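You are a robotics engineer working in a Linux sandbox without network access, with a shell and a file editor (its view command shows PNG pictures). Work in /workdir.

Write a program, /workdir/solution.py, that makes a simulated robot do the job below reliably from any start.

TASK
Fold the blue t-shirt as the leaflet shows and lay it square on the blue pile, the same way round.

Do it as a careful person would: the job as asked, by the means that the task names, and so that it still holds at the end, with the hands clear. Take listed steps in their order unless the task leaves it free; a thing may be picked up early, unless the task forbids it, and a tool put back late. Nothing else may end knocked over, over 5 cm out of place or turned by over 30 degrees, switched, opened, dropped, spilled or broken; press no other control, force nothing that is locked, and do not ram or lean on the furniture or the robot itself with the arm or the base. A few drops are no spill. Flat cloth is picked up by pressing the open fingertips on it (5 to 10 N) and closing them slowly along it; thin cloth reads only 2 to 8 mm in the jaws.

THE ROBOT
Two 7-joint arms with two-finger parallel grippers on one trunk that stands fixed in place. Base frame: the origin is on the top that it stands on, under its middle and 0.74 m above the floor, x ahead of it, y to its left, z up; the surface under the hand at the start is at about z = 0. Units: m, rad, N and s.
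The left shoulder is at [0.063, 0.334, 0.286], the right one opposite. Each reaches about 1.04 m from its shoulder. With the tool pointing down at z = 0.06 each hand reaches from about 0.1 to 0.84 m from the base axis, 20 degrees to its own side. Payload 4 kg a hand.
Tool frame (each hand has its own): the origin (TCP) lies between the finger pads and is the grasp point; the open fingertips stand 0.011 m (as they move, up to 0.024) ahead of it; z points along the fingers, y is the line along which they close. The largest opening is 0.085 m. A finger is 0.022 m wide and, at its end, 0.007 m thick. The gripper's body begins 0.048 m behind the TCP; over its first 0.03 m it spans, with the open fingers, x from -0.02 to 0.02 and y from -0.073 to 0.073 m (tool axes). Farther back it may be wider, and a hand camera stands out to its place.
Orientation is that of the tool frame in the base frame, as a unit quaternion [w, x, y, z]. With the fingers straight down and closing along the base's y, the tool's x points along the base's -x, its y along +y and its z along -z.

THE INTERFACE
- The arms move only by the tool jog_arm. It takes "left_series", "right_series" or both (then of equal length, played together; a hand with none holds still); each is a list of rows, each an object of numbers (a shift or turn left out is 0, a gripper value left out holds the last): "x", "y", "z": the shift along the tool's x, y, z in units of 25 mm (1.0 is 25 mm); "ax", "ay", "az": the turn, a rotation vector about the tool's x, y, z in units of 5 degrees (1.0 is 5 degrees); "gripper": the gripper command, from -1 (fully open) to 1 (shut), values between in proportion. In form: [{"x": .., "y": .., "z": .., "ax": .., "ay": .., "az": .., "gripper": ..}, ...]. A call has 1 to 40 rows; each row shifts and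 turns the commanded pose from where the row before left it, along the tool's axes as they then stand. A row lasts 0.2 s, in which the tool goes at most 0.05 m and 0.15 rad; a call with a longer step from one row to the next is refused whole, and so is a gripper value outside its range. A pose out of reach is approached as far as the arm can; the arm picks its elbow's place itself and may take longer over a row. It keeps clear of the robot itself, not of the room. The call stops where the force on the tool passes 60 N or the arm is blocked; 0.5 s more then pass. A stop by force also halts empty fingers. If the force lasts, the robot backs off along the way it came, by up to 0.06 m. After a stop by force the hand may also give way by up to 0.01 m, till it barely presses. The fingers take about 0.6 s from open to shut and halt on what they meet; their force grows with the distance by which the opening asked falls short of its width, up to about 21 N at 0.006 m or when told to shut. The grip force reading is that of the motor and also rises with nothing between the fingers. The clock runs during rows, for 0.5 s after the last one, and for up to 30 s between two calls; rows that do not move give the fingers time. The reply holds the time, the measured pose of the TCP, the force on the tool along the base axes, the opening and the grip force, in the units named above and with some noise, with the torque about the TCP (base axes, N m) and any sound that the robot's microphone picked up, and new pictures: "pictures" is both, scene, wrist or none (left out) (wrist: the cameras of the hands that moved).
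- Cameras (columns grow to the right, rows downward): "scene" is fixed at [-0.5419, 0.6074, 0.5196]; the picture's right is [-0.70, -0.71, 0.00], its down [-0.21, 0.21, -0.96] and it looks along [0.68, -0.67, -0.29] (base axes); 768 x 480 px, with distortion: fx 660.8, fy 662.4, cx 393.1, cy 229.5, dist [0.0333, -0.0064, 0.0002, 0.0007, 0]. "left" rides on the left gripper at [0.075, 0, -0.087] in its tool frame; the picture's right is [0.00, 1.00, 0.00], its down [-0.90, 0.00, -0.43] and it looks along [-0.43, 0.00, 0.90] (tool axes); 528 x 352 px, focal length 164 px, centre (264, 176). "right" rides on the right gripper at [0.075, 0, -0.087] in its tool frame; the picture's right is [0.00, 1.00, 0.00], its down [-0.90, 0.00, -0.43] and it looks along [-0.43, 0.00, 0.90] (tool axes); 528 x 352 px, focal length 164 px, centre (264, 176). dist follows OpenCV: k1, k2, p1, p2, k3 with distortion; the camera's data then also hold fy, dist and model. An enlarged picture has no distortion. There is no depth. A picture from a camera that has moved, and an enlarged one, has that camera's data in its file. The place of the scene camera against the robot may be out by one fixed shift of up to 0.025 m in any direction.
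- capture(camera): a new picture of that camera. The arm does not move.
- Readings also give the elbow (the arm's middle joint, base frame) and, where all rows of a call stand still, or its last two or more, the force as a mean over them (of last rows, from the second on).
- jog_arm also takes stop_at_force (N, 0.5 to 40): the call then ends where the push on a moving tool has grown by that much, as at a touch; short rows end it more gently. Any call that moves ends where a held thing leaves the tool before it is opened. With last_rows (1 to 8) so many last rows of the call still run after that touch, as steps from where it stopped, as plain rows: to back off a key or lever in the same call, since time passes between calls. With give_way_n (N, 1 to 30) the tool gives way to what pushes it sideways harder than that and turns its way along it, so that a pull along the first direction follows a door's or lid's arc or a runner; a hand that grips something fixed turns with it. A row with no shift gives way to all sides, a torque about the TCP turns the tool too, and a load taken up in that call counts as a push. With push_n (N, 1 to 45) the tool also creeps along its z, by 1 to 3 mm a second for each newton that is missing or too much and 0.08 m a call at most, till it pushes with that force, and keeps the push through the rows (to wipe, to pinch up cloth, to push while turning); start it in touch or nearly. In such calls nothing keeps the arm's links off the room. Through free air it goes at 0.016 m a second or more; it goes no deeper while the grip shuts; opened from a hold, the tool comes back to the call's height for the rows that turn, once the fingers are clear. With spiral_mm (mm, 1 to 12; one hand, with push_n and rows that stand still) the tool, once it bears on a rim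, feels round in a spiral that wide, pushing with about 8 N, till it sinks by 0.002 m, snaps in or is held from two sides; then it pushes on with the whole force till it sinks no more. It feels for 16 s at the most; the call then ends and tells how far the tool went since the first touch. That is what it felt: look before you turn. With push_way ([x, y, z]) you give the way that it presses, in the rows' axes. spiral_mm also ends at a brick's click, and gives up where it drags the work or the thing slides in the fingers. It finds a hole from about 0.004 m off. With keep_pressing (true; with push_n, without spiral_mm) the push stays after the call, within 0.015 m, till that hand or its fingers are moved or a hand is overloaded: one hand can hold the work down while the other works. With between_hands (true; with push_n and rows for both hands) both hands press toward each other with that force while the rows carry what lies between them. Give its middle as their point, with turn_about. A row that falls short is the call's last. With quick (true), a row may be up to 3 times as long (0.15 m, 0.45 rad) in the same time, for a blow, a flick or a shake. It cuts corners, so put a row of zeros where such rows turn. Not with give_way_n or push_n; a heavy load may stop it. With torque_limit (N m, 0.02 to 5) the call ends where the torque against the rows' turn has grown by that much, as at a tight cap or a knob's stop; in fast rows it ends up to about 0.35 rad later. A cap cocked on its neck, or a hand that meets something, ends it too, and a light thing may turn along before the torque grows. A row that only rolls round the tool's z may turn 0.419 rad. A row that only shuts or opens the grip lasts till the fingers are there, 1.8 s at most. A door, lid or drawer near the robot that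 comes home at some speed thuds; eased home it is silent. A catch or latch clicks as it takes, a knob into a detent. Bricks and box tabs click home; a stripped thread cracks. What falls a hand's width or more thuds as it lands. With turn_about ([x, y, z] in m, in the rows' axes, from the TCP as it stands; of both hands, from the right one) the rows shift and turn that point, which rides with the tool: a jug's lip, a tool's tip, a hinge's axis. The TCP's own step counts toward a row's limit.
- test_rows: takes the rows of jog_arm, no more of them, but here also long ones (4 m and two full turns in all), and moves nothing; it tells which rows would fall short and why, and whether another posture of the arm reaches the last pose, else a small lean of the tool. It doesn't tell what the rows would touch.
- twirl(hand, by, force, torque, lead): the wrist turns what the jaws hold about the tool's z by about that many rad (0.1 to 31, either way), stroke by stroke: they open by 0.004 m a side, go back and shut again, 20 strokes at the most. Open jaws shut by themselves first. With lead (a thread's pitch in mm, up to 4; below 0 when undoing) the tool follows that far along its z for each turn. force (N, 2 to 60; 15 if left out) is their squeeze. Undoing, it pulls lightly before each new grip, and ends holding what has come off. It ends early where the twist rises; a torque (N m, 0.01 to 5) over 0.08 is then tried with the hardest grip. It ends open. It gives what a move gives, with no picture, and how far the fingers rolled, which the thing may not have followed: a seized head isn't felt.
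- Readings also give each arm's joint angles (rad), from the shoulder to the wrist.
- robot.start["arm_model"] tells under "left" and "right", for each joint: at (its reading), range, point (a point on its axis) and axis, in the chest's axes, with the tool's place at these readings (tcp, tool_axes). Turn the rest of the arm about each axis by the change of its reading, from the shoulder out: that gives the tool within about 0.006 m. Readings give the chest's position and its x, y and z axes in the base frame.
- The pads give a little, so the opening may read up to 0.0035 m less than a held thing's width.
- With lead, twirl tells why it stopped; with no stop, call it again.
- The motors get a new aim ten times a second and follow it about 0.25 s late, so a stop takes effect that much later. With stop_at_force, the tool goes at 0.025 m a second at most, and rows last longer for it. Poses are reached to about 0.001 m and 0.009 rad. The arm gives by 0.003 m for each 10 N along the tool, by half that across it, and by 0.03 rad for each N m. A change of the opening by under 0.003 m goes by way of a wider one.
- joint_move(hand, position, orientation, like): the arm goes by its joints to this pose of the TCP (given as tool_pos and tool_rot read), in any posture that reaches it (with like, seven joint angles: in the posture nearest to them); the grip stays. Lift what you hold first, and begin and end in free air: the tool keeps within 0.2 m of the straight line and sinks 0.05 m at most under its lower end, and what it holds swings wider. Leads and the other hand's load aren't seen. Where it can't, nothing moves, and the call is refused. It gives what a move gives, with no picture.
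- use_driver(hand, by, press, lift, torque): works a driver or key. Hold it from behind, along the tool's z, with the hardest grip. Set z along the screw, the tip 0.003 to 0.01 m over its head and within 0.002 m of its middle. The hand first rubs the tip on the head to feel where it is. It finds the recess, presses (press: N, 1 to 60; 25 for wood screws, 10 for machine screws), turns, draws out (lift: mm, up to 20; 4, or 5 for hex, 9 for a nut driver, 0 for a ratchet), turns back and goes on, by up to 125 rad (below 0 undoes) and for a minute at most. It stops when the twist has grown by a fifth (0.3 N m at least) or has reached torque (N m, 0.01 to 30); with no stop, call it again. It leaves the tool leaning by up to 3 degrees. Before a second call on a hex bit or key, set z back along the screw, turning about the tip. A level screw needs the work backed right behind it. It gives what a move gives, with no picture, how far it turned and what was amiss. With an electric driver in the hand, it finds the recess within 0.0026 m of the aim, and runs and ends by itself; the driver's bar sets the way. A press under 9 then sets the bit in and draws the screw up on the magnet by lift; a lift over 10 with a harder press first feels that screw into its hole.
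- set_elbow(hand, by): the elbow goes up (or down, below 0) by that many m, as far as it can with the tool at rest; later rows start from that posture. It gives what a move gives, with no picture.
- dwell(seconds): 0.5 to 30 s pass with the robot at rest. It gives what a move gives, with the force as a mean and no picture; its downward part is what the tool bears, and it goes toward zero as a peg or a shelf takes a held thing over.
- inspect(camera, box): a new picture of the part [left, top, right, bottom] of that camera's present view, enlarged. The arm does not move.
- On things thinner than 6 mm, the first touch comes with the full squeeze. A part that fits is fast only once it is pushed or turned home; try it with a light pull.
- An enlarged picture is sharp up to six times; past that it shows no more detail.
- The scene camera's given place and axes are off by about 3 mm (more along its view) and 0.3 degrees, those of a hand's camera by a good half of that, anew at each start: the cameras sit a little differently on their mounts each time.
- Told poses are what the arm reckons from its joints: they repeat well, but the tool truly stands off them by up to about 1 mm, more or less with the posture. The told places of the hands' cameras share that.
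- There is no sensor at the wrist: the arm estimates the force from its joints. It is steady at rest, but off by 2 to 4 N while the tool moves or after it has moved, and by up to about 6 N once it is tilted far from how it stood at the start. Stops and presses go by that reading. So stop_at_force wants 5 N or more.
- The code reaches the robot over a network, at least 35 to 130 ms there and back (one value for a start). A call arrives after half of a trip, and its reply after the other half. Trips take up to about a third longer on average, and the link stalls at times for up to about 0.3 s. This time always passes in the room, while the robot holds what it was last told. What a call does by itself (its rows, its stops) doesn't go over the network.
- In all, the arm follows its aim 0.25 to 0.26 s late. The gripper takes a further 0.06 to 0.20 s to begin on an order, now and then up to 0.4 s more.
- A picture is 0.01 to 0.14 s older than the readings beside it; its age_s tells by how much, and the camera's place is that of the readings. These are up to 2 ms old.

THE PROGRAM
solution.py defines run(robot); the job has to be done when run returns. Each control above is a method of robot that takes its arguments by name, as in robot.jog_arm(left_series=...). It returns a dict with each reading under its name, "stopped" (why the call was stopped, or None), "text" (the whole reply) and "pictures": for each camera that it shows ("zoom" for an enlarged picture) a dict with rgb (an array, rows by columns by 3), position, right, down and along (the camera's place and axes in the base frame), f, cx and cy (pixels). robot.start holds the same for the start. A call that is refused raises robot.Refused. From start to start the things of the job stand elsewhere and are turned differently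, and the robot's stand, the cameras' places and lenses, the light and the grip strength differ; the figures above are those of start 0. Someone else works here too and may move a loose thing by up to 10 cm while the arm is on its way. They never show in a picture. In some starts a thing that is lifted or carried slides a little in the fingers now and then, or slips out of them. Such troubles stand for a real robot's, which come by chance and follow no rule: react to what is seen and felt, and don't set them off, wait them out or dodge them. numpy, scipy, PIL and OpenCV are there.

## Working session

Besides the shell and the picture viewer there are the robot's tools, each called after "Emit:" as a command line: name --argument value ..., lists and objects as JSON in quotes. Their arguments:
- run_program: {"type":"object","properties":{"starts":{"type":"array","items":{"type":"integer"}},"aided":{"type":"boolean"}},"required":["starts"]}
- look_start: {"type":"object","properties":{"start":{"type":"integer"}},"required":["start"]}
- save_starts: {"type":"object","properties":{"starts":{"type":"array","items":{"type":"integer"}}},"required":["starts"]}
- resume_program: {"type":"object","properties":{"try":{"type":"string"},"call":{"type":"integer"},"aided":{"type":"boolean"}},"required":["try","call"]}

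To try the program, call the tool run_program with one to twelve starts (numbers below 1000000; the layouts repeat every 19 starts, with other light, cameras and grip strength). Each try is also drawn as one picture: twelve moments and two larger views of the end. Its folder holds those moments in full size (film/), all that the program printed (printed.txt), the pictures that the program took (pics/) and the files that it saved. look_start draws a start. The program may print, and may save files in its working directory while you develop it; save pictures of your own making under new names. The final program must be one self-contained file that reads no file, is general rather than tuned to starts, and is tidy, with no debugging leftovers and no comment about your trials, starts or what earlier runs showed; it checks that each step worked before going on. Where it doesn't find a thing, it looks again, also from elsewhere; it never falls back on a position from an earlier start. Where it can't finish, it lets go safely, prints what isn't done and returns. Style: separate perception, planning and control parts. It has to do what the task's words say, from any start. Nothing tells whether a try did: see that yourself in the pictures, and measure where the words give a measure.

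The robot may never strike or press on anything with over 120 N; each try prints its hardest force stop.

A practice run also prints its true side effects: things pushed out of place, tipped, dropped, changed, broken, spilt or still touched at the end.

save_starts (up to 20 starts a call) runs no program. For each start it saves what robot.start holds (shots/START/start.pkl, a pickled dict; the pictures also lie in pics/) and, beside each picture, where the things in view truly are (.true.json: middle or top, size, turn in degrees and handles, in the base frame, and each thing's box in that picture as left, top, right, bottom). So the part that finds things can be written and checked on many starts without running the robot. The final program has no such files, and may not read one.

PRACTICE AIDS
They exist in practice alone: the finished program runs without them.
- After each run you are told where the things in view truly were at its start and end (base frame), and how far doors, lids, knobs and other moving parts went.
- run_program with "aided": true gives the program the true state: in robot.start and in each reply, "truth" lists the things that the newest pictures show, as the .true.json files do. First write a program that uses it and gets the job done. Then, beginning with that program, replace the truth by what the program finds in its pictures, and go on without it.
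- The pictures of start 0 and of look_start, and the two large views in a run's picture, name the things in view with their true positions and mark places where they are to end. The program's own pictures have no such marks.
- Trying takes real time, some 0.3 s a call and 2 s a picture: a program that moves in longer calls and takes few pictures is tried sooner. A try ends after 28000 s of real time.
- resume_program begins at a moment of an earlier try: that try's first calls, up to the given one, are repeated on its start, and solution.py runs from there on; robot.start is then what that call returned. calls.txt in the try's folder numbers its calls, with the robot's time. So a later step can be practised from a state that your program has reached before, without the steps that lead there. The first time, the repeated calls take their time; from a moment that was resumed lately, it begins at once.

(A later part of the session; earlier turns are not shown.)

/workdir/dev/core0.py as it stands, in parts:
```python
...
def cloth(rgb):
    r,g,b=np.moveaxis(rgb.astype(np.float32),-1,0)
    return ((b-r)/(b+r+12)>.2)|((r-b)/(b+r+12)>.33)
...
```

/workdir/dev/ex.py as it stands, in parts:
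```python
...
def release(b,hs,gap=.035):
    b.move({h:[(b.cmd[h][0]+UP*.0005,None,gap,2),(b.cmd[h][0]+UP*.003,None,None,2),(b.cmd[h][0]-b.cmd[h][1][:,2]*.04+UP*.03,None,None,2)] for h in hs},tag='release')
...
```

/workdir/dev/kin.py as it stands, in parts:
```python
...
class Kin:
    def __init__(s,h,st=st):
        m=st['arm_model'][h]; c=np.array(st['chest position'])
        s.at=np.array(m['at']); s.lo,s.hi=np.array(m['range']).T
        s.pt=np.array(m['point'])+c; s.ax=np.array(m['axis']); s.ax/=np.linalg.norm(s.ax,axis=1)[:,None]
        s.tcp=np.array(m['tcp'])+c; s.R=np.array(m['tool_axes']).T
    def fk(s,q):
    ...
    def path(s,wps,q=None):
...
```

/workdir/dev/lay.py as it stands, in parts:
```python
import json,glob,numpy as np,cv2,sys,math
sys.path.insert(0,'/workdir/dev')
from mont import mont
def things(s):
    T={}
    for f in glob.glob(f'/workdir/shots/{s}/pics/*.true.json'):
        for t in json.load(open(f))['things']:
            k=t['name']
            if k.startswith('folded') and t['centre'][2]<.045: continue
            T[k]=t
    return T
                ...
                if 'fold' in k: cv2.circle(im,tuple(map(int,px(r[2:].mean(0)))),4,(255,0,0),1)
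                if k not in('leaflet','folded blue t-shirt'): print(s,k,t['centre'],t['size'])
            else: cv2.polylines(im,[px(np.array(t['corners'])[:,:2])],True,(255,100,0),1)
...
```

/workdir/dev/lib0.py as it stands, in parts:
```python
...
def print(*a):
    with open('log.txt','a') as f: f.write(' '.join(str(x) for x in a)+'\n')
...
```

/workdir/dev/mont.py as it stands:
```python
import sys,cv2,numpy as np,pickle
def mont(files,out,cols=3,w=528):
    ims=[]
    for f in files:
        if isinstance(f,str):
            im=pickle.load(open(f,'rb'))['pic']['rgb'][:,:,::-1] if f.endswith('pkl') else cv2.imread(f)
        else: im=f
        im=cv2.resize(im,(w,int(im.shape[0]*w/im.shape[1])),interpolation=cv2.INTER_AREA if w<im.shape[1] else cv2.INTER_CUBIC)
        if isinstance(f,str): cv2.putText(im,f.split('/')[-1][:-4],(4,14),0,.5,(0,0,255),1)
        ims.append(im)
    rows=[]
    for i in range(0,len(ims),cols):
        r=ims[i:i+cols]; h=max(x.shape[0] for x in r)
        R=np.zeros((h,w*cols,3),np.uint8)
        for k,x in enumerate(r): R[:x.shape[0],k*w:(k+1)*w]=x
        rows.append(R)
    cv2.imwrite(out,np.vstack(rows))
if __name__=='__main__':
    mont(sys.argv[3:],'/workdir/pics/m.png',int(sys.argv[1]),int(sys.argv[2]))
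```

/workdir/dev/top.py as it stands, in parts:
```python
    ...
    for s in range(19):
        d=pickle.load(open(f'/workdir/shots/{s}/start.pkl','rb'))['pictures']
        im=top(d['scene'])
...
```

View /workdir/pics/m.png

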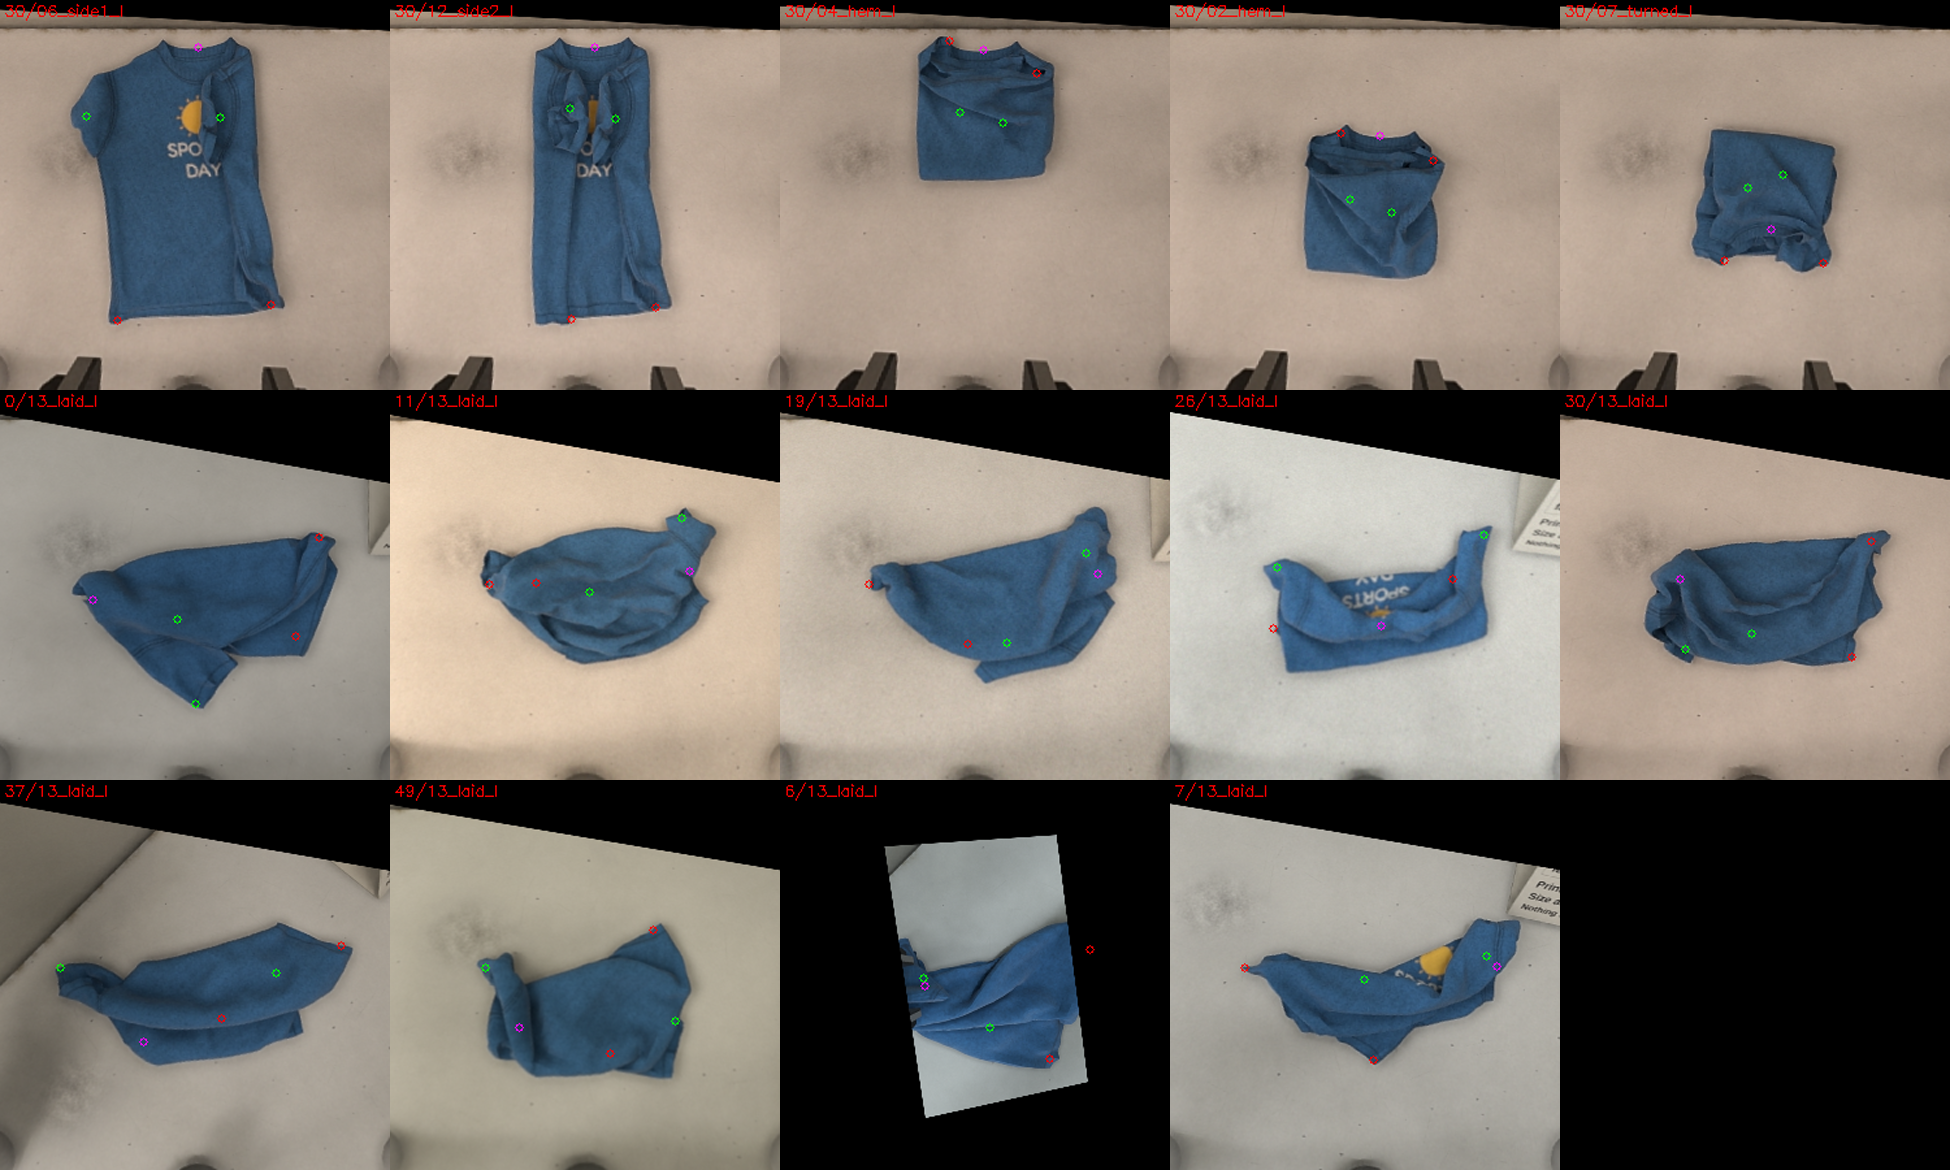

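```bash
mkdir -p /workdir/src && cd /workdir/src && cat > a_geometry.py <<'E'
"""Fold a crumpled t-shirt as the leaflet shows and lay it square on the pile.

Perception turns hand-camera pictures into top views of the table and finds the walls, the leaflet, the pile and the
shirt in them. Planning fits two-handed strokes to the arms and the room. Control plays them. The job at the end of the
file takes the leaflet's steps in turn and looks at the result of each.

Units are m, rad and s, in the base frame. A place on the shirt is (s, w): s runs from the hem to the collar and w across,
from the middle line.
"""
import itertools
import math
from dataclasses import dataclass, field, replace

import cv2
import numpy as np
from scipy import ndimage
from scipy.spatial import cKDTree
from scipy.spatial.transform import Rotation

# ======================================================================================================================
# Geometry
# ======================================================================================================================

HANDS = ('left', 'right')
OTHER = {'left': 'right', 'right': 'left'}
DEG = math.pi / 180
UP = np.array([0., 0., 1.])


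def length(v):
    return np.sqrt(np.einsum('...i,...i', v, v))


def unit(v):
    v = np.asarray(v, float)
    return v / np.maximum(length(v), 1e-9)[..., None]


def heading(angle):
    return np.stack([np.cos(angle), np.sin(angle)], -1)


def bearing(v):
    return np.arctan2(v[..., 1], v[..., 0])


def left_of(v):
    return np.stack([-v[..., 1], v[..., 0]], -1)


def wrap(angle, period=2 * math.pi):
    return (angle + period / 2) % period - period / 2


def raised(xy, z):
    """Points of the table plane, put at height z."""
    xy = np.asarray(xy, float)
    return np.stack(np.broadcast_arrays(xy[..., 0], xy[..., 1], z), -1)


def turn(vector):
    """Rotation matrices of rotation vectors."""
    vector = np.asarray(vector, float)
    return Rotation.from_rotvec(vector.reshape(-1, 3)).as_matrix().reshape(vector.shape + (3,))


def tool_frame(yaw, lean=(0., 0.)):
    """Fingers down, the camera on the side `yaw`, the wrist leant over by the angle and toward the side of `lean`."""
    side = heading(yaw)
    x, y = raised(side, 0.), raised(-left_of(side), 0.)
    return turn(raised(left_of(np.asarray(lean, float)), 0.)) @ np.stack([x, y, np.broadcast_to(-UP, x.shape)], -1)


@dataclass
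class Frame:
    """Axes in the table plane."""
    origin: np.ndarray
    angle: float

    @property
    def along(self):
        return heading(self.angle)

    @property
    def across(self):
        return left_of(self.along)

    def world(self, local):
        local = np.asarray(local, float)
        return self.origin + local[..., :1] * self.along + local[..., 1:2] * self.across

    def local(self, world):
        offset = np.asarray(world, float)[..., :2] - self.origin
        return np.stack([(offset * self.along).sum(-1), (offset * self.across).sum(-1)], -1)


def resampled(ring, step):
    """Evenly spaced points on a closed polygon."""
    ring = np.vstack([ring, ring[:1]])
    run = np.r_[0, np.cumsum(length(np.diff(ring, axis=0)))]
    marks = np.linspace(0, run[-1], max(int(run[-1] / step), 8), endpoint=False)
    return np.stack([np.interp(marks, run, ring[:, k]) for k in (0, 1)], -1)


HALF_SHIRT = np.array([(0, .15), (.265, .148), (.24, .185), (.3, .235), (.385, .15), (.415, .07), (.433, .052), (.42, .025)])
SHIRT = np.vstack([HALF_SHIRT * (1, -1), HALF_SHIRT[::-1]])
SHIRT_LENGTH = .433
HEM_WIDTH = .3
LEAFLET_SIZE = (.193, .42, .265)
LEAFLET_LEAN = 23 * DEG


E
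cat > c_arms.py <<'E'
# ======================================================================================================================
# Planning: the arms and the room
# ======================================================================================================================

TIP = .024
FINGER_WIDTH, FINGER_THICKNESS = .022, .007
# Spheres that cover a hand and its wrist: x, y, z in the tool frame, and the radius.
HAND_SPHERES = np.array([
    (0, 0, .005, .018), (0, .025, -.03, .022), (0, -.025, -.03, .022), (0, .048, -.068, .022), (0, -.048, -.068, .022),
    (0, 0, -.11, .045), (.08, 0, -.102, .025), (-.035, 0, -.106, .027), (.058, .026, -.156, .024),
    (.058, -.026, -.156, .024), (0, 0, -.16, .04), (0, 0, -.21, .04), (0, 0, -.26, .045), (0, 0, -.31, .058)])
# Spheres that cover an arm: their shares of the shoulder, the elbow and the wrist, and the radius.
LINK_SPHERES = np.array([
    (.8, .2, 0, .058), (.6, .4, 0, .052), (.4, .6, 0, .052), (.2, .8, 0, .056), (0, 1, 0, .07),
    (0, .75, .25, .056), (0, .5, .5, .048), (0, .25, .75, .046)])
RADII = np.r_[HAND_SPHERES[:, 3], LINK_SPHERES[:, 3]]
# The robot's fixed parts as capsules (end, end, radius): the mast with its foot, bracket and head, and the arms' columns.
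TRUNK = [((0, 0, 0), (0, 0, .06), .05), ((.05, 0, .1), (-.12, 0, .1), .03), ((0, 0, .117), (-.27, 0, .8), .025),
         ((-.12, 0, .8), (-.27, 0, .8), .07),
         ((.06, .33, 0), (.06, .33, .2), .05), ((.06, .33, .25), (.06, .33, .286), .068),
         ((.06, -.33, 0), (.06, -.33, .2), .05), ((.06, -.33, .25), (.06, -.33, .286), .068)]


def about(axis, angle):
    return turn(np.asarray(angle)[..., None] * np.asarray(axis, float))


class Arm:
    """Kinematics of one arm, for whole batches of postures."""

    def __init__(self, model, chest, chest_axes):
        chest_axes = np.array(chest_axes)
        self.at = np.array(model['at'])
        self.low, self.high = np.array(model['range']).T
        points = np.array(chest) + np.array(model['point'] + [model['tcp']]) @ chest_axes
        self.base, self.links = points[0], np.diff(points, axis=0)
        self.axes = unit(np.array(model['axis']) @ chest_axes)
        self.tool = Rotation.from_matrix((np.array(model['tool_axes']) @ chest_axes).T).as_matrix()
        self.skews = np.array([np.cross(np.eye(3), axis) for axis in self.axes])
        joints, axes, self.upright_tool = (part[0] for part in self.frames(np.zeros((1, 7))))
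        self.signs = np.sign(axes.sum(1))
        self.shoulder = raised(self.base, joints[1, 2])
        self.upper, self.fore, self.hand = np.diff(joints[[1, 3, 5, 7], 2])

    def frames(self, q):
        """The joints' places followed by the TCP, the joints' axes, and the tool's rotation."""
        change = (q - self.at)[:, :, None, None]
        turns = np.eye(3) + np.sin(change) * self.skews + (1 - np.cos(change)) * (self.skews @ self.skews)
        joints, axes = np.empty((len(q), 8, 3)), np.empty((len(q), 7, 3))
        joints[:, 0], rotation = self.base, np.eye(3)
        for i in range(7):
            rotation = rotation @ turns[:, i]
            axes[:, i] = rotation @ self.axes[i]
            joints[:, i + 1] = joints[:, i] + rotation @ self.links[i]
        return joints, axes, rotation @ self.tool

    def pose(self, q):
        joints, _, rotation = self.frames(q[None])
        return joints[0, 7], rotation[0]

    def step(self, q, position, rotation):
        """The least joint motion toward a pose, as the robot itself takes it, and how far off the pose was."""
        joints, axes, now = self.frames(q)
        spin = rotation @ now.swapaxes(1, 2)
        spin = (spin - spin.swapaxes(1, 2))[:, [2, 0, 1], [1, 2, 0]] / 2
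        error = np.concatenate([position - joints[:, 7], .3 * spin], 1)
        jacobian = np.concatenate([np.cross(axes, joints[:, 7:] - joints[:, :7]), .3 * axes], 2)
        weights = np.linalg.solve(jacobian.swapaxes(1, 2) @ jacobian + 2e-4 * np.eye(6), error[..., None])
        change = (jacobian @ weights)[..., 0]
        return q + change / np.maximum(np.abs(change).max(1, keepdims=True) / .5, 1), length(error)

    def stretch(self, position, rotation):
        """The distance from the shoulder to the wrist, as a share of the straight arm."""
        return length(position - self.hand * rotation[..., 2] - self.shoulder) / (self.upper + self.fore)

    def within_reach(self, position, rotation):
        """The pose's position, drawn toward the shoulder where the arm is too short for it."""
        line = position - self.hand * rotation[..., 2] - self.shoulder
        return position - line * np.maximum(1 - .985 / self.stretch(position, rotation), 0)[..., None]

    def posture(self, position, rotation, swivel):
        """Joint angles for poses, with the elbow swung by `swivel` from its highest place."""
        position = self.within_reach(position, rotation)
        line = position - self.hand * rotation[..., 2] - self.shoulder
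        reach, line = length(line)[:, None], unit(line)
        side = unit(np.cross(UP, line))
        out = np.cos(swivel)[:, None] * np.cross(line, side) + np.sin(swivel)[:, None] * side
        foot = (reach ** 2 + self.upper ** 2 - self.fore ** 2) / (2 * reach)
        upper = foot * line + np.sqrt(np.maximum(self.upper ** 2 - foot ** 2, 1e-6)) * out
        fore = unit(reach * line - upper)
        upper = unit(upper)
        hinge = unit(np.cross(upper, fore))
        upper_frame = np.stack([np.cross(hinge, upper), hinge, upper], -1)
        fore_frame = np.stack([np.cross(hinge, fore), hinge, fore], -1)
        q = np.column_stack([*self.ball_angles(upper_frame, 2), np.arccos((upper * fore).sum(1)),
                             *self.ball_angles(fore_frame.swapaxes(1, 2) @ rotation @ self.upright_tool.T, 0)])
        q = q * self.signs
        for _ in range(2):
            q = self.step(q, position, rotation)[0]
        return q

    @staticmethod
    def ball_angles(rotation, small):
        """The z-y-z angles of rotations, on the branch that keeps the angle numbered `small` away from its stops."""
        first, last = bearing(rotation[:, :, 2]), bearing(rotation[:, 2] * (-1, 1, 1))
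        angles = np.array([first, np.arccos(np.clip(rotation[:, 2, 2], -1, 1)), last])
        other = np.array([wrap(first + math.pi), -angles[1], wrap(last + math.pi)])
        return np.where(np.abs(angles[small]) > 2.4, other, angles)

    def spheres(self, q):
        joints, _, rotation = self.frames(q.reshape(-1, 7))
        hand = joints[:, 7:] + HAND_SPHERES[:, :3] @ rotation.swapaxes(1, 2)
        centres = np.concatenate([hand, LINK_SPHERES[:, :3] @ joints[:, [1, 3, 5]]], 1)
        return centres.reshape(q.shape[:-1] + (-1, 3)).astype(np.float32)

    def room_in_joints(self, q):
        return np.minimum(q - self.low, self.high - q)


def outside(*faces):
    """The signed distance from a box-like body, given the signed distances from its faces."""
    faces = np.stack(np.broadcast_arrays(*faces))
    return np.sqrt((np.maximum(faces, 0) ** 2).sum(0)) + np.minimum(faces.max(0), 0)


def between(first, second):
    """The least gap between the spheres of two arms."""
    squares = (first ** 2).sum(-1)[..., None] + (second ** 2).sum(-1)[..., None, :] - 2 * first @ second.swapaxes(-1, -2)
    return (np.sqrt(np.maximum(squares, 0)) - (RADII[:, None] + RADII).astype(np.float32)).min((-1, -2))


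@dataclass
class Room:
    """What stands round the work. A wall is its outward normal and its distance from the origin."""
    walls: list = field(default_factory=list)
    leaflet: Frame = None
    pile: 'Pile' = None

    def distances(self, points):
        """The distance of the points from each obstacle, with the obstacles along the first axis."""
        x, y, z = (np.ascontiguousarray(points[..., k]) for k in range(3))
        found = []
        for start, end, radius in TRUNK:
            dx, dy, dz = x - start[0], y - start[1], z - start[2]
            run, rise = end[0] - start[0], end[2] - start[2]
            share = np.clip((dx * run + dz * rise) / (run ** 2 + rise ** 2), 0, 1)
            found.append(np.sqrt((dx - share * run) ** 2 + dy ** 2 + (dz - share * rise) ** 2) - radius)
        found = [np.min(found, 0)] + [offset - x * normal[0] - y * normal[1] for normal, offset in self.walls]
        if self.leaflet:
            depth, width, height = LEAFLET_SIZE
            back, side = np.moveaxis(self.leaflet.local(points), -1, 0)
            front = z * math.sin(LEAFLET_LEAN) - back * math.cos(LEAFLET_LEAN)
            found.append(outside(np.maximum(front, back - depth), np.abs(side) - width / 2, z - height))
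        if self.pile:
            sides = np.abs(self.pile.frame.local(points)) - self.pile.size / 2 - .005
            found.append(outside(sides[..., 0], sides[..., 1], z - self.pile.top))
        return np.array(found)

    def gaps(self, centres):
        """The least gap between an arm's spheres and each obstacle, the table last."""
        gaps = self.distances(centres) - RADII
        if self.pile:
            gaps[-1, ..., 0] += .015
        table = centres[..., 1:, 2] - RADII[1:] + .012
        return np.concatenate([gaps.min(-1), table.min(-1)[None]])


def find_route(arms, room, hand, postures, goal):
    """Postures through which one arm gets to `goal` along straight lines of its joints, and the least gap on the way."""
    arm, start = arms[hand], postures[hand]
    other = arms[OTHER[hand]].spheres(postures[OTHER[hand]])

    def least_gap(q):
        centres = arm.spheres(q)
        return np.minimum(np.minimum(room.gaps(centres).min(0), between(centres, other)), centres[..., 0, 2] - .05)

    shares = np.linspace(0, 1, 14)[:, None]
    wanted = min(.03, least_gap(np.array([start, goal])).min() - .003)
    direct = least_gap(start + np.linspace(0, 1, 30)[:, None] * (goal - start)).min()
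    if direct >= wanted:
        return [goal], direct
    random = np.random.default_rng(0)
    vias = start + random.uniform(0, 1, (240, 7)) * (goal - start) + random.normal(0, .22, (240, 7))
    vias = np.clip(vias, arm.low + .1, arm.high - .1)[:, None]
    gaps = least_gap(np.concatenate([start + shares * (vias - start), vias + shares * (goal - vias)], 1)).min(1)
    travel = (length(vias - start) + length(goal - vias))[:, 0]
    best = np.argmax(np.minimum(gaps, wanted) - .002 * travel)
    return [vias[best, 0], goal], gaps[best]


E
cat > d_strokes.py <<'E'
# ======================================================================================================================
# Planning: strokes
# ======================================================================================================================

HOVER = .06
MARGIN = .02


@dataclass
class Pinch:
    """Where a hand takes the cloth: the middle between the open fingertips, and the way from there into the cloth."""
    point: np.ndarray
    inward: np.ndarray
    gap: float = .028
    height: float = .0012
    run: np.ndarray = None

    @property
    def held(self):
        """The place of the cloth that ends up at the shut fingertips."""
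        return self.point + self.inward * self.gap / 2


def edge_pinch(edge, inward, bite=.022, clear=.006, **more):
    """One finger `clear` outside the cloth's edge, the other `bite` inside it."""
    return Pinch(edge + inward * (bite - clear) / 2, inward, bite + clear, **more)


@dataclass
class Track:
    """The way of one hand's shut fingertips, with the hand's turn since the pinch and the lean of its wrist."""
    tips: np.ndarray
    turned: np.ndarray
    lean: np.ndarray


class Stroke:
    """One move of the cloth with both hands, from the pinches to the release.

    `tracks` gives the ideal tracks for a batch of settings. `starts` are settings to begin the search from, and `scales`
    tell how far a setting may stray for one unit of cost. `play` tells the same, in degrees, for the hand at the pinch, on
    the way and at the release: its yaw, its lean along the fingers' width and its lean along their closing line.
    """
    pinches = ()
    starts = np.zeros((1, 0))
    scales = np.zeros(0)
    play = ((8, 12, 3), (8, 15, 20), (6, 12, 10))
    phases = ()
    speed = .15
    opening = .05

    def tracks(self, settings):
        raise NotImplementedError

    def faults(self, settings, tracks, room):
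        """What speaks against the settings for the cloth's sake."""
        return np.zeros((len(settings), 0))


@dataclass
class Plan:
    """For each hand: its pinch, its first posture and its poses. These run from over the pinch to clear of the cloth."""
    stroke: Stroke
    settings: np.ndarray
    pinches: dict
    postures: dict
    poses: dict
    cost: float
    strain: float

    @property
    def safe(self):
        return self.strain < .6


class Planner:
    """Bends a stroke's ideal tracks as little as it can till both arms can follow them freely."""
    PER_HAND = 10
    STIFFNESS = 8

    def __init__(self, arms, room):
        self.arms, self.room = arms, room

    def plan(self, stroke):
        """Tries both ways to share the pinches and both sides for each camera, and refines the most promising."""
        options = list(itertools.product(stroke.starts, itertools.product((0, 1), repeat=3)))
        starts, modes = np.array([start for start, _ in options]), np.array([mode for _, mode in options])
        x = np.zeros((len(modes), 2 * self.PER_HAND + len(stroke.scales)))
        costs = (self.judge(stroke, starts, modes, x)[0] ** 2).sum(1)
        for keep in (12, 12, 8, 6, 4, 4, 3, 2, 2, 2, 1, 1, 1, 1):
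            best = np.argsort(costs)[:keep]
            starts, modes, x = starts[best], modes[best], x[best]
            x, costs = self.improve(stroke, starts, modes, x)
            if costs.min() < .3:
                break
        best = [np.argmin(costs)]
        _, strain, settings, poses, postures = self.judge(stroke, starts[best], modes[best], x[best])
        return Plan(stroke, settings[0], {hand: stroke.pinches[k ^ modes[best[0], 0]] for k, hand in enumerate(HANDS)},
                    {hand: postures[hand][0] for hand in HANDS},
                    {hand: list(zip(poses[hand][0][0], poses[hand][1][0])) for hand in HANDS}, costs.min(), strain.max())

    def improve(self, stroke, starts, modes, x):
        """One Levenberg-Marquardt step for every option."""
        def residuals(trials):
            repeats = trials.shape[1]
            found = self.judge(stroke, starts.repeat(repeats, 0), modes.repeat(repeats, 0), trials.reshape(-1, size))[0]
            return found.reshape(len(x), repeats, -1)

        size, nudge = x.shape[1], .02
        found = residuals(x[:, None] + nudge * np.eye(size + 1, size, -1))
        slopes = np.clip((found[:, 1:] - found[:, :1]) / nudge, -200, 200)
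        normal, gradient = slopes @ slopes.swapaxes(1, 2), slopes @ found[:, 0, :, None]
        steps = [np.zeros_like(x)]
        for damping, share in ((0, 1), (0, .5), (0, .15), (5, 1), (40, 1), (400, 1), (4000, 1)):
            step = -np.linalg.solve(normal + damping * np.eye(size), gradient)[..., 0]
            steps.append(share * step / np.maximum(np.abs(step).max(1, keepdims=True) / 1.5, 1))
        trials = x[:, None] + np.stack(steps, 1)
        costs = (residuals(trials) ** 2).sum(2)
        return trials[np.arange(len(x)), costs.argmin(1)], costs.min(1)

    def judge(self, stroke, starts, modes, x):
        """Residuals of a batch of candidates. A strain of 1 stands for a touch or a joint at its stop."""
        settings = starts + x[:, 2 * self.PER_HAND:] * stroke.scales
        tracks = stroke.tracks(settings)
        poses, postures, centres, strains = {}, {}, {}, []
        for k, hand in enumerate(HANDS):
            arm, own = self.arms[hand], x[:, k * self.PER_HAND:(k + 1) * self.PER_HAND]
            position, rotation = poses[hand] = self.hand_poses(stroke, tracks, modes[:, 0] ^ k, modes[:, 1 + k], own[:, 1:])
            aim = arm.within_reach(position, rotation)
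            q = [arm.posture(aim[:, 0], rotation[:, 0], .6 * own[:, 0])]
            for t in range(1, aim.shape[1]):
                nearer = (q[-1] + arm.step(q[-1], aim[:, t], rotation[:, t])[0]) / 2
                for _ in range(2):
                    nearer = arm.step(nearer, aim[:, t], rotation[:, t])[0]
                q.append(nearer)
            q = postures[hand] = np.stack(q, 1)
            centres[hand] = arm.spheres(q)
            strains += [*(1 - self.room.gaps(centres[hand]) / MARGIN), *np.moveaxis(1 - arm.room_in_joints(q) / .08, -1, 0),
                        (arm.stretch(position, rotation) - .97) / .025]
        strains.append(1 - between(centres['left'], centres['right']) / MARGIN)
        strains = np.maximum(np.stack(strains, 1), 0)
        residuals = np.hstack([x, self.STIFFNESS * strains.reshape(len(x), -1), stroke.faults(settings, tracks, self.room)])
        return residuals, strains, settings, poses, postures

    @staticmethod
    def hand_poses(stroke, tracks, role, camera_side, freedom):
        """TCP positions and rotations of the hand that takes the pinch numbered `role`."""
        def own(name, *shape):
            both = [np.broadcast_to(getattr(track, name), (len(role), len(stroke.phases)) + shape) for track in tracks]
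            return np.stack(both)[role, np.arange(len(role))]

        blend = np.maximum(1 - np.abs(np.array(stroke.phases)[:, None] - np.arange(3)), 0)
        knots = freedom.reshape(-1, 3, 3) * np.array(stroke.play) * DEG
        knots[:, 1:, 0] += knots[:, :1, 0]
        extra = blend @ knots
        first = np.array([bearing(pinch.inward) for pinch in stroke.pinches])[role] + math.pi * (camera_side - .5)
        yaw = first[:, None] + own('turned') + extra[..., 0]
        side = heading(yaw)
        rotation = tool_frame(yaw, own('lean', 2) + extra[..., 1:2] * side + extra[..., 2:] * left_of(side))
        corner = FINGER_WIDTH / 2 * np.abs(rotation[..., 2, :1])
        position = own('tips', 3) - TIP * rotation[..., 2] + UP * corner
        over = position[:, :1] - HOVER * rotation[:, :1, :, 2]
        clear = position[:, -1:] - .045 * rotation[:, -1:, :, 2] + .03 * UP
        return np.concatenate([over, position, clear], 1), np.concatenate([rotation[:, :1], rotation, rotation[:, -1:]], 1)


class Fold(Stroke):
    """Carries an edge over a crease. `crease` has its first axis pointing the way that the edge goes."""

    def __init__(self, pinches, crease, lean, landing, pull):
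        self.pinches = pinches
        share = np.linspace(0, 1, 9)
        self.phases = 2 * share
        self.ideal = []
        middle = np.mean([crease.local(pinch.point)[1] for pinch in pinches])
        for pinch in pinches:
            start, side = crease.local(pinch.point)
            radius = -crease.local(pinch.held)[0]
            ahead = -radius * np.cos(math.pi * share) + (start + radius) * np.maximum(1 - 4 * share, 0)
            arch = np.sin(math.pi * share)
            height = pinch.height + (landing - pinch.height) * share + min(radius + .006, .78 * radius + .018) * arch
            side = side + np.sign(side - middle) * pull * np.minimum(4 * share, 1)
            self.ideal.append(Track(raised(crease.world(np.stack([ahead, side], -1)), height), 0 * share,
                                    lean * share[:, None] * crease.along))

    def tracks(self, settings):
        return self.ideal


class Lay(Stroke):
    """Lifts the cloth by two pinches till it hangs free, and lays it down with the hands going ahead of it.

    The settings are where the middle between the hands ends, and how far the line between them turns. `way` is 1 where the
    hands then go to the left of the line from the first pinch to the second, and -1 where they go to its right.
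    """
    RISE, CARRY, SINK = 4, 5, 6
    play = ((10, 12, 4), (20, 25, 35), (12, 18, 15))
    speed = .2

    def __init__(self, pinches, span, drop, starts, scales, footprint, floor=0., lean=20 * DEG, landing=.012):
        self.pinches, self.span, self.drop, self.footprint = pinches, span, drop, footprint
        self.floor, self.lean, self.landing = floor, lean, landing
        self.starts, self.scales = np.array(starts, float), np.r_[scales, 0]
        self.line = bearing(pinches[1].point - pinches[0].point)
        self.phases = np.r_[np.linspace(0, 1, self.RISE + 1), np.ones(self.CARRY), np.linspace(1, 2, self.SINK + 1)[1:]]

    @staticmethod
    def start(pinches, end, way):
        """The settings that bring the held edge to the frame `end`, whose first axis points the way of the hands."""
        return [*end.origin, wrap(end.angle - way * math.pi / 2 - bearing(pinches[1].point - pinches[0].point)), way]

    def end(self, settings):
        return Frame(settings[..., None, :2], (self.line + settings[..., 2] + settings[..., 3] * math.pi / 2)[..., None])

    def tracks(self, settings):
        def ramp(before, count):
            return np.clip((np.arange(len(self.phases)) - before) / count, 0, 1)

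        rise, carry, sink = ramp(0, self.RISE), ramp(self.RISE - 1, self.CARRY + 1), ramp(self.RISE + self.CARRY, self.SINK)
        first, second = (pinch.point for pinch in self.pinches)
        end, top = self.end(settings), self.floor + self.drop + .03
        behind = self.drop * np.interp(sink, (0, 1 / 6, 1), (.92, .8, 0))
        height = np.where(sink > 0, self.floor + self.landing + self.drop * np.interp(sink, (1 / 6, 1), (.85, 0)),
                          self.pinches[0].height * (1 - rise) + top * rise)
        middle = (first + second) / 2 * (1 - carry[:, None]) + (end.origin - behind[:, None] * end.along) * carry[:, None]
        turned = settings[:, 2:3] * carry
        span = length(second - first) + (self.span - length(second - first)) * rise
        tracks = []
        for pinch, sign in zip(self.pinches, (-1, 1)):
            twist = 0 if pinch.run is None else wrap(bearing(sign * (first - second)) - bearing(pinch.run))
            tips = raised(middle + sign * span[:, None] / 2 * heading(self.line + turned), height)
            tracks.append(Track(tips, turned + twist * rise, self.lean * sink[:, None] * end.along))
        return tracks

    def faults(self, settings, tracks, room):
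        """The cloth has to come down on free table."""
        if self.footprint is None:
            return super().faults(settings, tracks, room)
        free = room.distances(raised(self.end(settings).world(self.footprint), .02)).min(0)
        return np.maximum(.015 - free, 0) / .012


E
cat > /workdir/dev/pl.py <<'E'
import sys,pickle,time
sys.path.insert(0,'/workdir/dev')
import glob
exec(''.join(open(f).read() for f in sorted(glob.glob('/workdir/src/[a-y]_*.py'))))
from lay import things
from mont import mont
np.set_printoptions(precision=3,suppress=True,linewidth=160)
if 'Pile' not in globals():
    @dataclass
    class Pile:
        frame:Frame
        size:np.ndarray
        top:float
def log(*a): pass
def keep(*a,**k): pass
A_={0:.62,3:.6,7:.62,10:.65,11:.6}
def setup(s):
    st=pickle.load(open(f'/workdir/shots/{s}/start.pkl','rb'))
    arms={h:Arm(st['arm_model'][h],st['chest position'],st['chest axes']) for h in HANDS}
    T=things(s); l=T['leaflet']; p=T['folded blue t-shirt']
    a=(l['yaw']+90)*DEG
    room=Room([(heading(0.),A_[s])] if s in A_ else [(heading(45*DEG),.445)],Frame(np.array(l['centre'][:2])-heading(a)*.0965,a),Pile(Frame(np.array(p['centre'][:2]),(p['yaw']+90)*DEG),np.array([.229,.189]),.062))
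    n=-left_of(room.walls[0][0]); room.walls.append((n,room.pile.frame.origin@n+.22))
    return st,arms,room
def desc(pl):
    out=[]
    for h in HANDS:
        P=pl.poses[h]; tl=lambda R:round(math.degrees(math.acos(-R[2,2])))
        out.append('%s@%s yaw%4d tilt %s'%(h[0],pl.pinches[h].point,bearing(P[0][1][:,0])/DEG,[tl(P[i][1]) for i in(1,len(P)//2,-2)]))
    return 'cost %6.1f strain %.2f '%(pl.cost,pl.strain)+' '.join(out)+' '+str(pl.settings)
def side(F,sg,ws=.2):
    inw=-sg*F.across
    return Fold([edge_pinch(F.world((.025,sg*.15)),inw),edge_pinch(F.world((.31,sg*ws)),inw)],Frame(F.world((0,sg*.092)),bearing(inw)),25*DEG,.012,.004)
def hem(F):
    return Fold([edge_pinch(F.world((0,sg*.07)),F.along) for sg in(-1,1)],Frame(F.world((.205,0)),F.angle),35*DEG,.025,.004)
def over(F,pile):
    ps=[edge_pinch(F.world((.415,sg*.07)),-F.along) for sg in(-1,1)]
    end=Frame(pile.frame.world((.08,0)),pile.frame.angle)
    return Lay(ps,.145,.2,[Lay.start(ps,end,1)],[0,0,0],None,.062,30*DEG,.02)
E
cd /workdir; cat > dev/t1.py <<'E'
from pl import *
st,arms,room=setup(5)
for h in HANDS:
    a=arms[h]; print(a.signs,a.upper,a.fore,a.hand,a.shoulder)
    p=np.array([st[h+'_tool_pos']]);R=Rotation.from_quat(np.roll(st[h+'_tool_rot'],-1)).as_matrix()[None]
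    for sw in(0,.4):
        q=a.posture(p,R,np.array([sw])); print(q,st[h+'_joint angles'],a.pose(q[0])[0]-p)
for s in(5,11):
  st,arms,room=setup(s); P=Planner(arms,room)
  for c,ang in(((.24,-.05),250),((.25,-.05),270),((.25,-.05),120)):
    a=ang*DEG;F=Frame(np.array(c)-.21*heading(a),a)
    for n,S in(('s+',side(F,1)),('s-',side(F,-1)),('hem',hem(F)),('over',over(F,room.pile))):
        t=time.time();pl=P.plan(S);print(s,ang,n,'%.1fs'%(time.time()-t),desc(pl))
E
cd dev; OMP_NUM_THREADS=1 python t1.py
```

```text
[-1.  1.  1.  1.  1.  1.  1.] 0.4208124324018219 0.3143026333891741 0.30950080115738854 [0.06  0.33  0.286]
[[0.745 0.58  0.    0.875 0.    1.689 2.399]] [0.749, 0.579, 0.01, 0.876, -0.007, 1.689, 2.402] [[-0. -0.  0.]]
[[ 0.509  0.637 -0.572  0.86   0.331  1.719  2.207]] [0.749, 0.579, 0.01, 0.876, -0.007, 1.689, 2.402] [[-0.  0. -0.]]
[ 1.  1. -1.  1. -1.  1. -1.] 0.4207758889659787 0.31440770381166006 0.30950012961008966 [ 0.06  -0.33   0.286]
[[-0.443  0.283  0.001  1.502 -0.     1.356 -2.698]] [0.079, 0.323, 0.728, 1.52, -0.216, 1.381, -2.477] [[ 0.  0. -0.]]
[[ 0.209  0.362  0.936  1.525 -0.294  1.402 -2.397]] [0.079, 0.323, 0.728, 1.52, -0.216, 1.381, -2.477] [[ 0. -0. -0.]]
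5 250 s+ 0.7s cost 13392.6 strain 3.09 l@[ 0.386 -0.21 ] yaw-109 tilt [2, 20, 18] r@[0.437 0.075] yaw-103 tilt [13, 18, 18] []
5 250 s- 0.7s cost 13345.0 strain 3.08 l@[0.17  0.172] yaw  70 tilt [17, 13, 25] r@[ 0.025 -0.078] yaw  70 tilt [2, 17, 25] []
5 250 hem 0.7s cost 13382.8 strain 3.09 l@[0.243 0.164] yaw  -2 tilt [5, 17, 28] r@[0.375 0.116] yaw -26 tilt [17, 27, 31] []
5 250 over 1.2s cost 21869.1 strain 3.09 l@[ 0.107 -0.211] yaw 161 tilt [9, 32, 35] r@[ 0.238 -0.259] yaw -18 tilt [15, 5, 25] [ 0.455 -0.379 -0.419  1.   ]
5 270 s+ 0.7s cost 13389.5 strain 3.09 l@[0.392 0.135] yaw  91 tilt [15, 12, 24] r@[ 0.442 -0.15 ] yaw -93 tilt [4, 16, 15] []
5 270 s- 0.7s cost 13347.2 strain 3.08 l@[0.108 0.135] yaw  91 tilt [13, 10, 28] r@[ 0.058 -0.15 ] yaw  90 tilt [13, 24, 28] []
5 270 hem 0.7s cost 13364.2 strain 3.08 l@[0.18  0.152] yaw -12 tilt [10, 29, 19] r@[0.32  0.152] yaw -19 tilt [26, 33, 29] []
5 270 over 1.2s cost 21845.7 strain 3.09 l@[ 0.32  -0.247] yaw  -7 tilt [21, 66, 39] r@[ 0.18  -0.247] yaw 179 tilt [22, 44, 16] [ 0.455 -0.379 -0.768  1.   ]
5 120 s+ 0.7s cost 13375.6 strain 3.09 l@[ 0.034 -0.059] yaw -60 tilt [1, 10, 23] r@[ 0.22  -0.281] yaw 123 tilt [24, 11, 26] []
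5 120 s- 0.7s cost 13375.3 strain 3.09 l@[0.366 0.133] yaw -59 tilt [2, 19, 27] r@[ 0.465 -0.139] yaw 119 tilt [8, 16, 19] []
5 120 hem 0.7s cost 13357.3 strain 3.09 l@[ 0.29 -0.26] yaw-147 tilt [7, 8, 24] r@[ 0.412 -0.19 ] yaw  31 tilt [6, 11, 29] []
5 120 over 1.1s cost 21866.2 strain 3.09 l@[0.212 0.156] yaw  21 tilt [14, 34, 18] r@[0.091 0.086] yaw  30 tilt [6, 14, 30] [ 0.455 -0.379  1.85   1.   ]
11 250 s+ 0.6s cost 13413.0 strain 3.09 l@[0.437 0.075] yaw-110 tilt [0, 16, 25] r@[ 0.386 -0.21 ] yaw-112 tilt [2, 19, 29] []
11 250 s- 0.6s cost 13413.6 strain 3.09 l@[0.17  0.172] yaw-109 tilt [18, 14, 25] r@[ 0.025 -0.078] yaw  69 tilt [1, 5, 25] []
11 250 hem 0.6s cost 13434.7 strain 3.09 l@[0.243 0.164] yaw -10 tilt [1, 12, 21] r@[0.375 0.116] yaw -18 tilt [19, 25, 30] []
11 250 over 1.0s cost 22531.4 strain 3.73 l@[ 0.107 -0.211] yaw -19 tilt [13, 50, 37] r@[ 0.238 -0.259] yaw -19 tilt [22, 32, 25] [ 0.162 -0.577 -1.553  1.   ]
11 270 s+ 0.6s cost 13390.3 strain 3.09 l@[0.392 0.135] yaw  90 tilt [3, 25, 18] r@[ 0.442 -0.15 ] yaw -92 tilt [8, 26, 14] []
11 270 s- 0.6s cost 13406.9 strain 3.09 l@[0.108 0.135] yaw  90 tilt [12, 18, 21] r@[ 0.058 -0.15 ] yaw  95 tilt [16, 17, 23] []
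11 270 hem 0.6s cost 13437.4 strain 3.09 l@[0.32  0.152] yaw   1 tilt [1, 15, 17] r@[0.18  0.152] yaw 173 tilt [3, 20, 38] []
11 270 over 1.1s cost 22503.9 strain 3.66 l@[ 0.18  -0.247] yaw   7 tilt [15, 27, 36] r@[ 0.32  -0.247] yaw -12 tilt [18, 44, 10] [ 0.162 -0.577 -1.902  1.   ]
11 120 s+ 0.6s cost 13410.7 strain 3.09 l@[ 0.22  -0.281] yaw -59 tilt [3, 26, 29] r@[ 0.034 -0.059] yaw 120 tilt [1, 10, 22] []
11 120 s- 0.6s cost 13413.5 strain 3.09 l@[ 0.465 -0.139] yaw -59 tilt [17, 18, 32] r@[0.366 0.133] yaw -59 tilt [5, 23, 27] []
11 120 hem 0.6s cost 13404.1 strain 3.09 l@[ 0.29 -0.26] yaw-151 tilt [5, 25, 24] r@[ 0.412 -0.19 ] yaw  29 tilt [7, 26, 36] []
11 120 over 1.1s cost 25234.8 strain 4.32 l@[0.212 0.156] yaw  31 tilt [10, 24, 50] r@[0.091 0.086] yaw  29 tilt [5, 21, 12] [ 0.162 -0.577  0.716  1.   ]
```

```bash
cd /workdir; sed -i 's/    (.8, .2, 0, .058), (.6, .4, 0, .052), (.4, .6, 0, .052), (.2, .8, 0, .056), (0, 1, 0, .07),/    (.65, .35, 0, .053), (.5, .5, 0, .05), (.34, .66, 0, .05), (.17, .83, 0, .056), (0, 1, 0, .07),/' src/c_arms.py
cat >> dev/pl.py <<'E'
def why(P,pl):
    out=[];c={}
    for h in HANDS:
        q=pl.postures[h];a=P.arms[h];c[h]=a.spheres(q);g=P.room.gaps(c[h])
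        names=['trunk']+['wall%d'%i for i in range(len(P.room.walls))]+['leaf','pile','table']
        for n,x in zip(names,g):
            if x.min()<.021: out.append('%s:%s%.0f@%d'%(h[0],n,x.min()*1000,x.argmin()))
        j=a.room_in_joints(q)
        for k in range(7):
            if j[:,k].min()<.085: out.append('%s:q%d %.2f@%d'%(h[0],k+1,j[:,k].min(),j[:,k].argmin()))
        s=np.array([a.stretch(*p) for p in pl.poses[h]])
        if s.max()>.968: out.append('%s:far%.3f@%d'%(h[0],s.max(),s.argmax()))
    b=between(c['left'],c['right'])
    if b.min()<.021: out.append('arms%.0f@%d'%(b.min()*1000,b.argmin()))
    return ' '.join(out)
E
sed -i 's/desc(pl))$/desc(pl),why(P,pl))/' dev/t1.py; cd dev; OMP_NUM_THREADS=1 python t1.py | tail -24
```

```text
5 250 s+ 0.9s cost    0.9 strain 0.01 l@[0.437 0.075] yaw-110 tilt [0, 13, 20] r@[ 0.386 -0.21 ] yaw  69 tilt [0, 18, 26] [] l:q4 0.08@9 r:leaf21@1 r:q4 0.08@8
5 250 s- 0.8s cost   45.1 strain 0.45 l@[ 0.025 -0.078] yaw-102 tilt [11, 16, 36] r@[0.17  0.172] yaw  70 tilt [7, 22, 25] [] l:trunk11@1 arms12@7
5 250 hem 0.8s cost   16.1 strain 0.03 l@[0.243 0.164] yaw 153 tilt [3, 8, 40] r@[0.375 0.116] yaw -19 tilt [4, 20, 36] [] l:trunk19@9 l:q4 0.08@1 r:wall020@0 r:pile20@9 r:q4 0.08@9 arms20@1
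5 250 over 1.5s cost    6.5 strain 0.05 l@[ 0.107 -0.211] yaw -28 tilt [9, 33, 22] r@[ 0.238 -0.259] yaw -19 tilt [14, 6, 34] [ 0.455 -0.379 -0.419  1.   ] l:trunk19@1 l:far0.970@10 r:wall120@17 r:q4 0.08@1 arms20@15
5 270 s+ 0.8s cost    2.8 strain 0.02 l@[0.392 0.135] yaw -91 tilt [2, 12, 21] r@[ 0.442 -0.15 ] yaw  91 tilt [6, 10, 24] [] l:wall020@1 l:q4 0.08@9 r:leaf20@1 r:q4 0.08@9
5 270 s- 0.7s cost    4.2 strain 0.03 l@[0.108 0.135] yaw -88 tilt [11, 20, 23] r@[ 0.058 -0.15 ] yaw -87 tilt [15, 18, 25] [] l:trunk20@1 l:wall020@9 l:q4 0.08@1 r:q4 0.08@2 r:q7 0.08@0 arms20@0
5 270 hem 0.7s cost   14.5 strain 0.03 l@[0.18  0.152] yaw 174 tilt [9, 22, 25] r@[0.32  0.152] yaw  -9 tilt [9, 13, 32] [] l:trunk19@8 l:q4 0.08@1 l:far0.970@10 r:wall019@0 r:pile20@9 arms19@1
5 270 over 1.3s cost    4.8 strain 0.02 l@[ 0.18  -0.247] yaw  -1 tilt [6, 31, 24] r@[ 0.32  -0.247] yaw   0 tilt [15, 6, 35] [ 0.455 -0.379 -0.768  1.   ] l:trunk20@1 l:far0.970@10 r:wall120@17 arms20@1
5 120 s+ 0.8s cost   88.2 strain 0.67 l@[ 0.034 -0.059] yaw 128 tilt [42, 58, 21] r@[ 0.22  -0.281] yaw 120 tilt [29, 14, 25] [] l:trunk7@3 l:q7 0.08@8 r:q4 0.08@1 arms19@3
5 120 s- 0.8s cost    1.0 strain 0.01 l@[0.366 0.133] yaw -60 tilt [0, 12, 25] r@[ 0.465 -0.139] yaw 119 tilt [8, 12, 19] [] r:leaf20@1 r:q4 0.08@9
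5 120 hem 0.8s cost   22.9 strain 0.19 l@[ 0.29 -0.26] yaw-161 tilt [7, 10, 4] r@[ 0.412 -0.19 ] yaw  32 tilt [6, 30, 25] [] l:trunk16@9 l:q4 0.08@9 r:wall021@10 r:leaf20@1 arms18@10
5 120 over 1.3s cost    7.3 strain 0.04 l@[0.212 0.156] yaw  23 tilt [17, 36, 15] r@[0.091 0.086] yaw  26 tilt [4, 6, 26] [ 0.455 -0.379  1.85   1.   ] l:wall020@0 l:far0.970@10 r:trunk19@1 arms19@1
11 250 s+ 0.8s cost    0.9 strain 0.01 l@[0.437 0.075] yaw-110 tilt [0, 13, 20] r@[ 0.386 -0.21 ] yaw  69 tilt [0, 18, 26] [] l:q4 0.08@9 r:q4 0.08@8
11 250 s- 0.7s cost   92.4 strain 0.93 l@[0.17  0.172] yaw  70 tilt [17, 13, 25] r@[ 0.025 -0.078] yaw-104 tilt [6, 34, 17] [] l:q4 0.08@1 r:trunk1@1 r:q4 0.04@1 r:q7 0.08@10
11 250 hem 0.8s cost   17.3 strain 0.04 l@[0.243 0.164] yaw 157 tilt [2, 17, 17] r@[0.375 0.116] yaw 159 tilt [20, 24, 39] [] l:trunk19@10 l:q4 0.08@1 r:q4 0.08@9 r:q7 0.08@10 arms20@1
11 250 over 1.3s cost 2029.9 strain 3.37 l@[ 0.107 -0.211] yaw -10 tilt [32, 28, 49] r@[ 0.238 -0.259] yaw -18 tilt [22, 24, 28] [ 0.162 -0.577 -1.553  1.   ] l:trunk-47@8 l:leaf17@16 l:far0.979@10 r:wall120@16 r:q4 0.08@3 arms15@9
11 270 s+ 0.8s cost    2.6 strain 0.01 l@[0.392 0.135] yaw  90 tilt [0, 13, 21] r@[ 0.442 -0.15 ] yaw  89 tilt [0, 17, 23] [] l:q4 0.08@9 r:q4 0.08@9 arms21@9
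11 270 s- 0.8s cost    3.8 strain 0.02 l@[0.108 0.135] yaw -87 tilt [10, 14, 25] r@[ 0.058 -0.15 ] yaw -87 tilt [15, 18, 25] [] l:trunk21@1 l:q4 0.08@1 r:q4 0.08@2 r:q7 0.08@0 arms20@0
11 270 hem 0.8s cost   14.4 strain 0.04 l@[0.18  0.152] yaw 174 tilt [11, 24, 25] r@[0.32  0.152] yaw   0 tilt [11, 8, 28] [] l:trunk19@8 l:q4 0.08@1 l:far0.969@10 r:leaf20@9 arms20@7
11 270 over 1.5s cost 2521.5 strain 3.68 l@[ 0.18  -0.247] yaw  -2 tilt [8, 34, 32] r@[ 0.32  -0.247] yaw  -1 tilt [22, 34, 29] [ 0.162 -0.577 -1.902  1.   ] l:trunk-54@8 l:far0.987@10 r:trunk19@10 r:wall119@17 arms15@8
11 120 s+ 0.8s cost   82.4 strain 0.64 l@[ 0.034 -0.059] yaw -56 tilt [42, 67, 25] r@[ 0.22  -0.281] yaw 122 tilt [29, 20, 25] [] l:trunk7@3 r:q4 0.08@1 arms19@0
11 120 s- 0.9s cost    0.5 strain 0.00 l@[0.366 0.133] yaw -60 tilt [0, 12, 25] r@[ 0.465 -0.139] yaw 120 tilt [0, 12, 18] [] r:q4 0.08@9
11 120 hem 0.8s cost   18.9 strain 0.07 l@[ 0.29 -0.26] yaw  28 tilt [2, 23, 3] r@[ 0.412 -0.19 ] yaw  28 tilt [18, 21, 29] [] l:trunk19@9 l:q4 0.08@9 r:trunk20@9 r:wall020@0 arms19@1
11 120 over 1.4s cost 3407.8 strain 3.90 l@[0.212 0.156] yaw  15 tilt [8, 39, 53] r@[0.091 0.086] yaw-149 tilt [8, 16, 29] [ 0.162 -0.577  0.716  1.   ] l:trunk-58@9 l:leaf11@16 l:q3 0.07@16 l:q4 0.04@2 l:far0.970@16 r:trunk-9@8 r:wall118@13 r:q6 0.08@17 arms-40@13
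```

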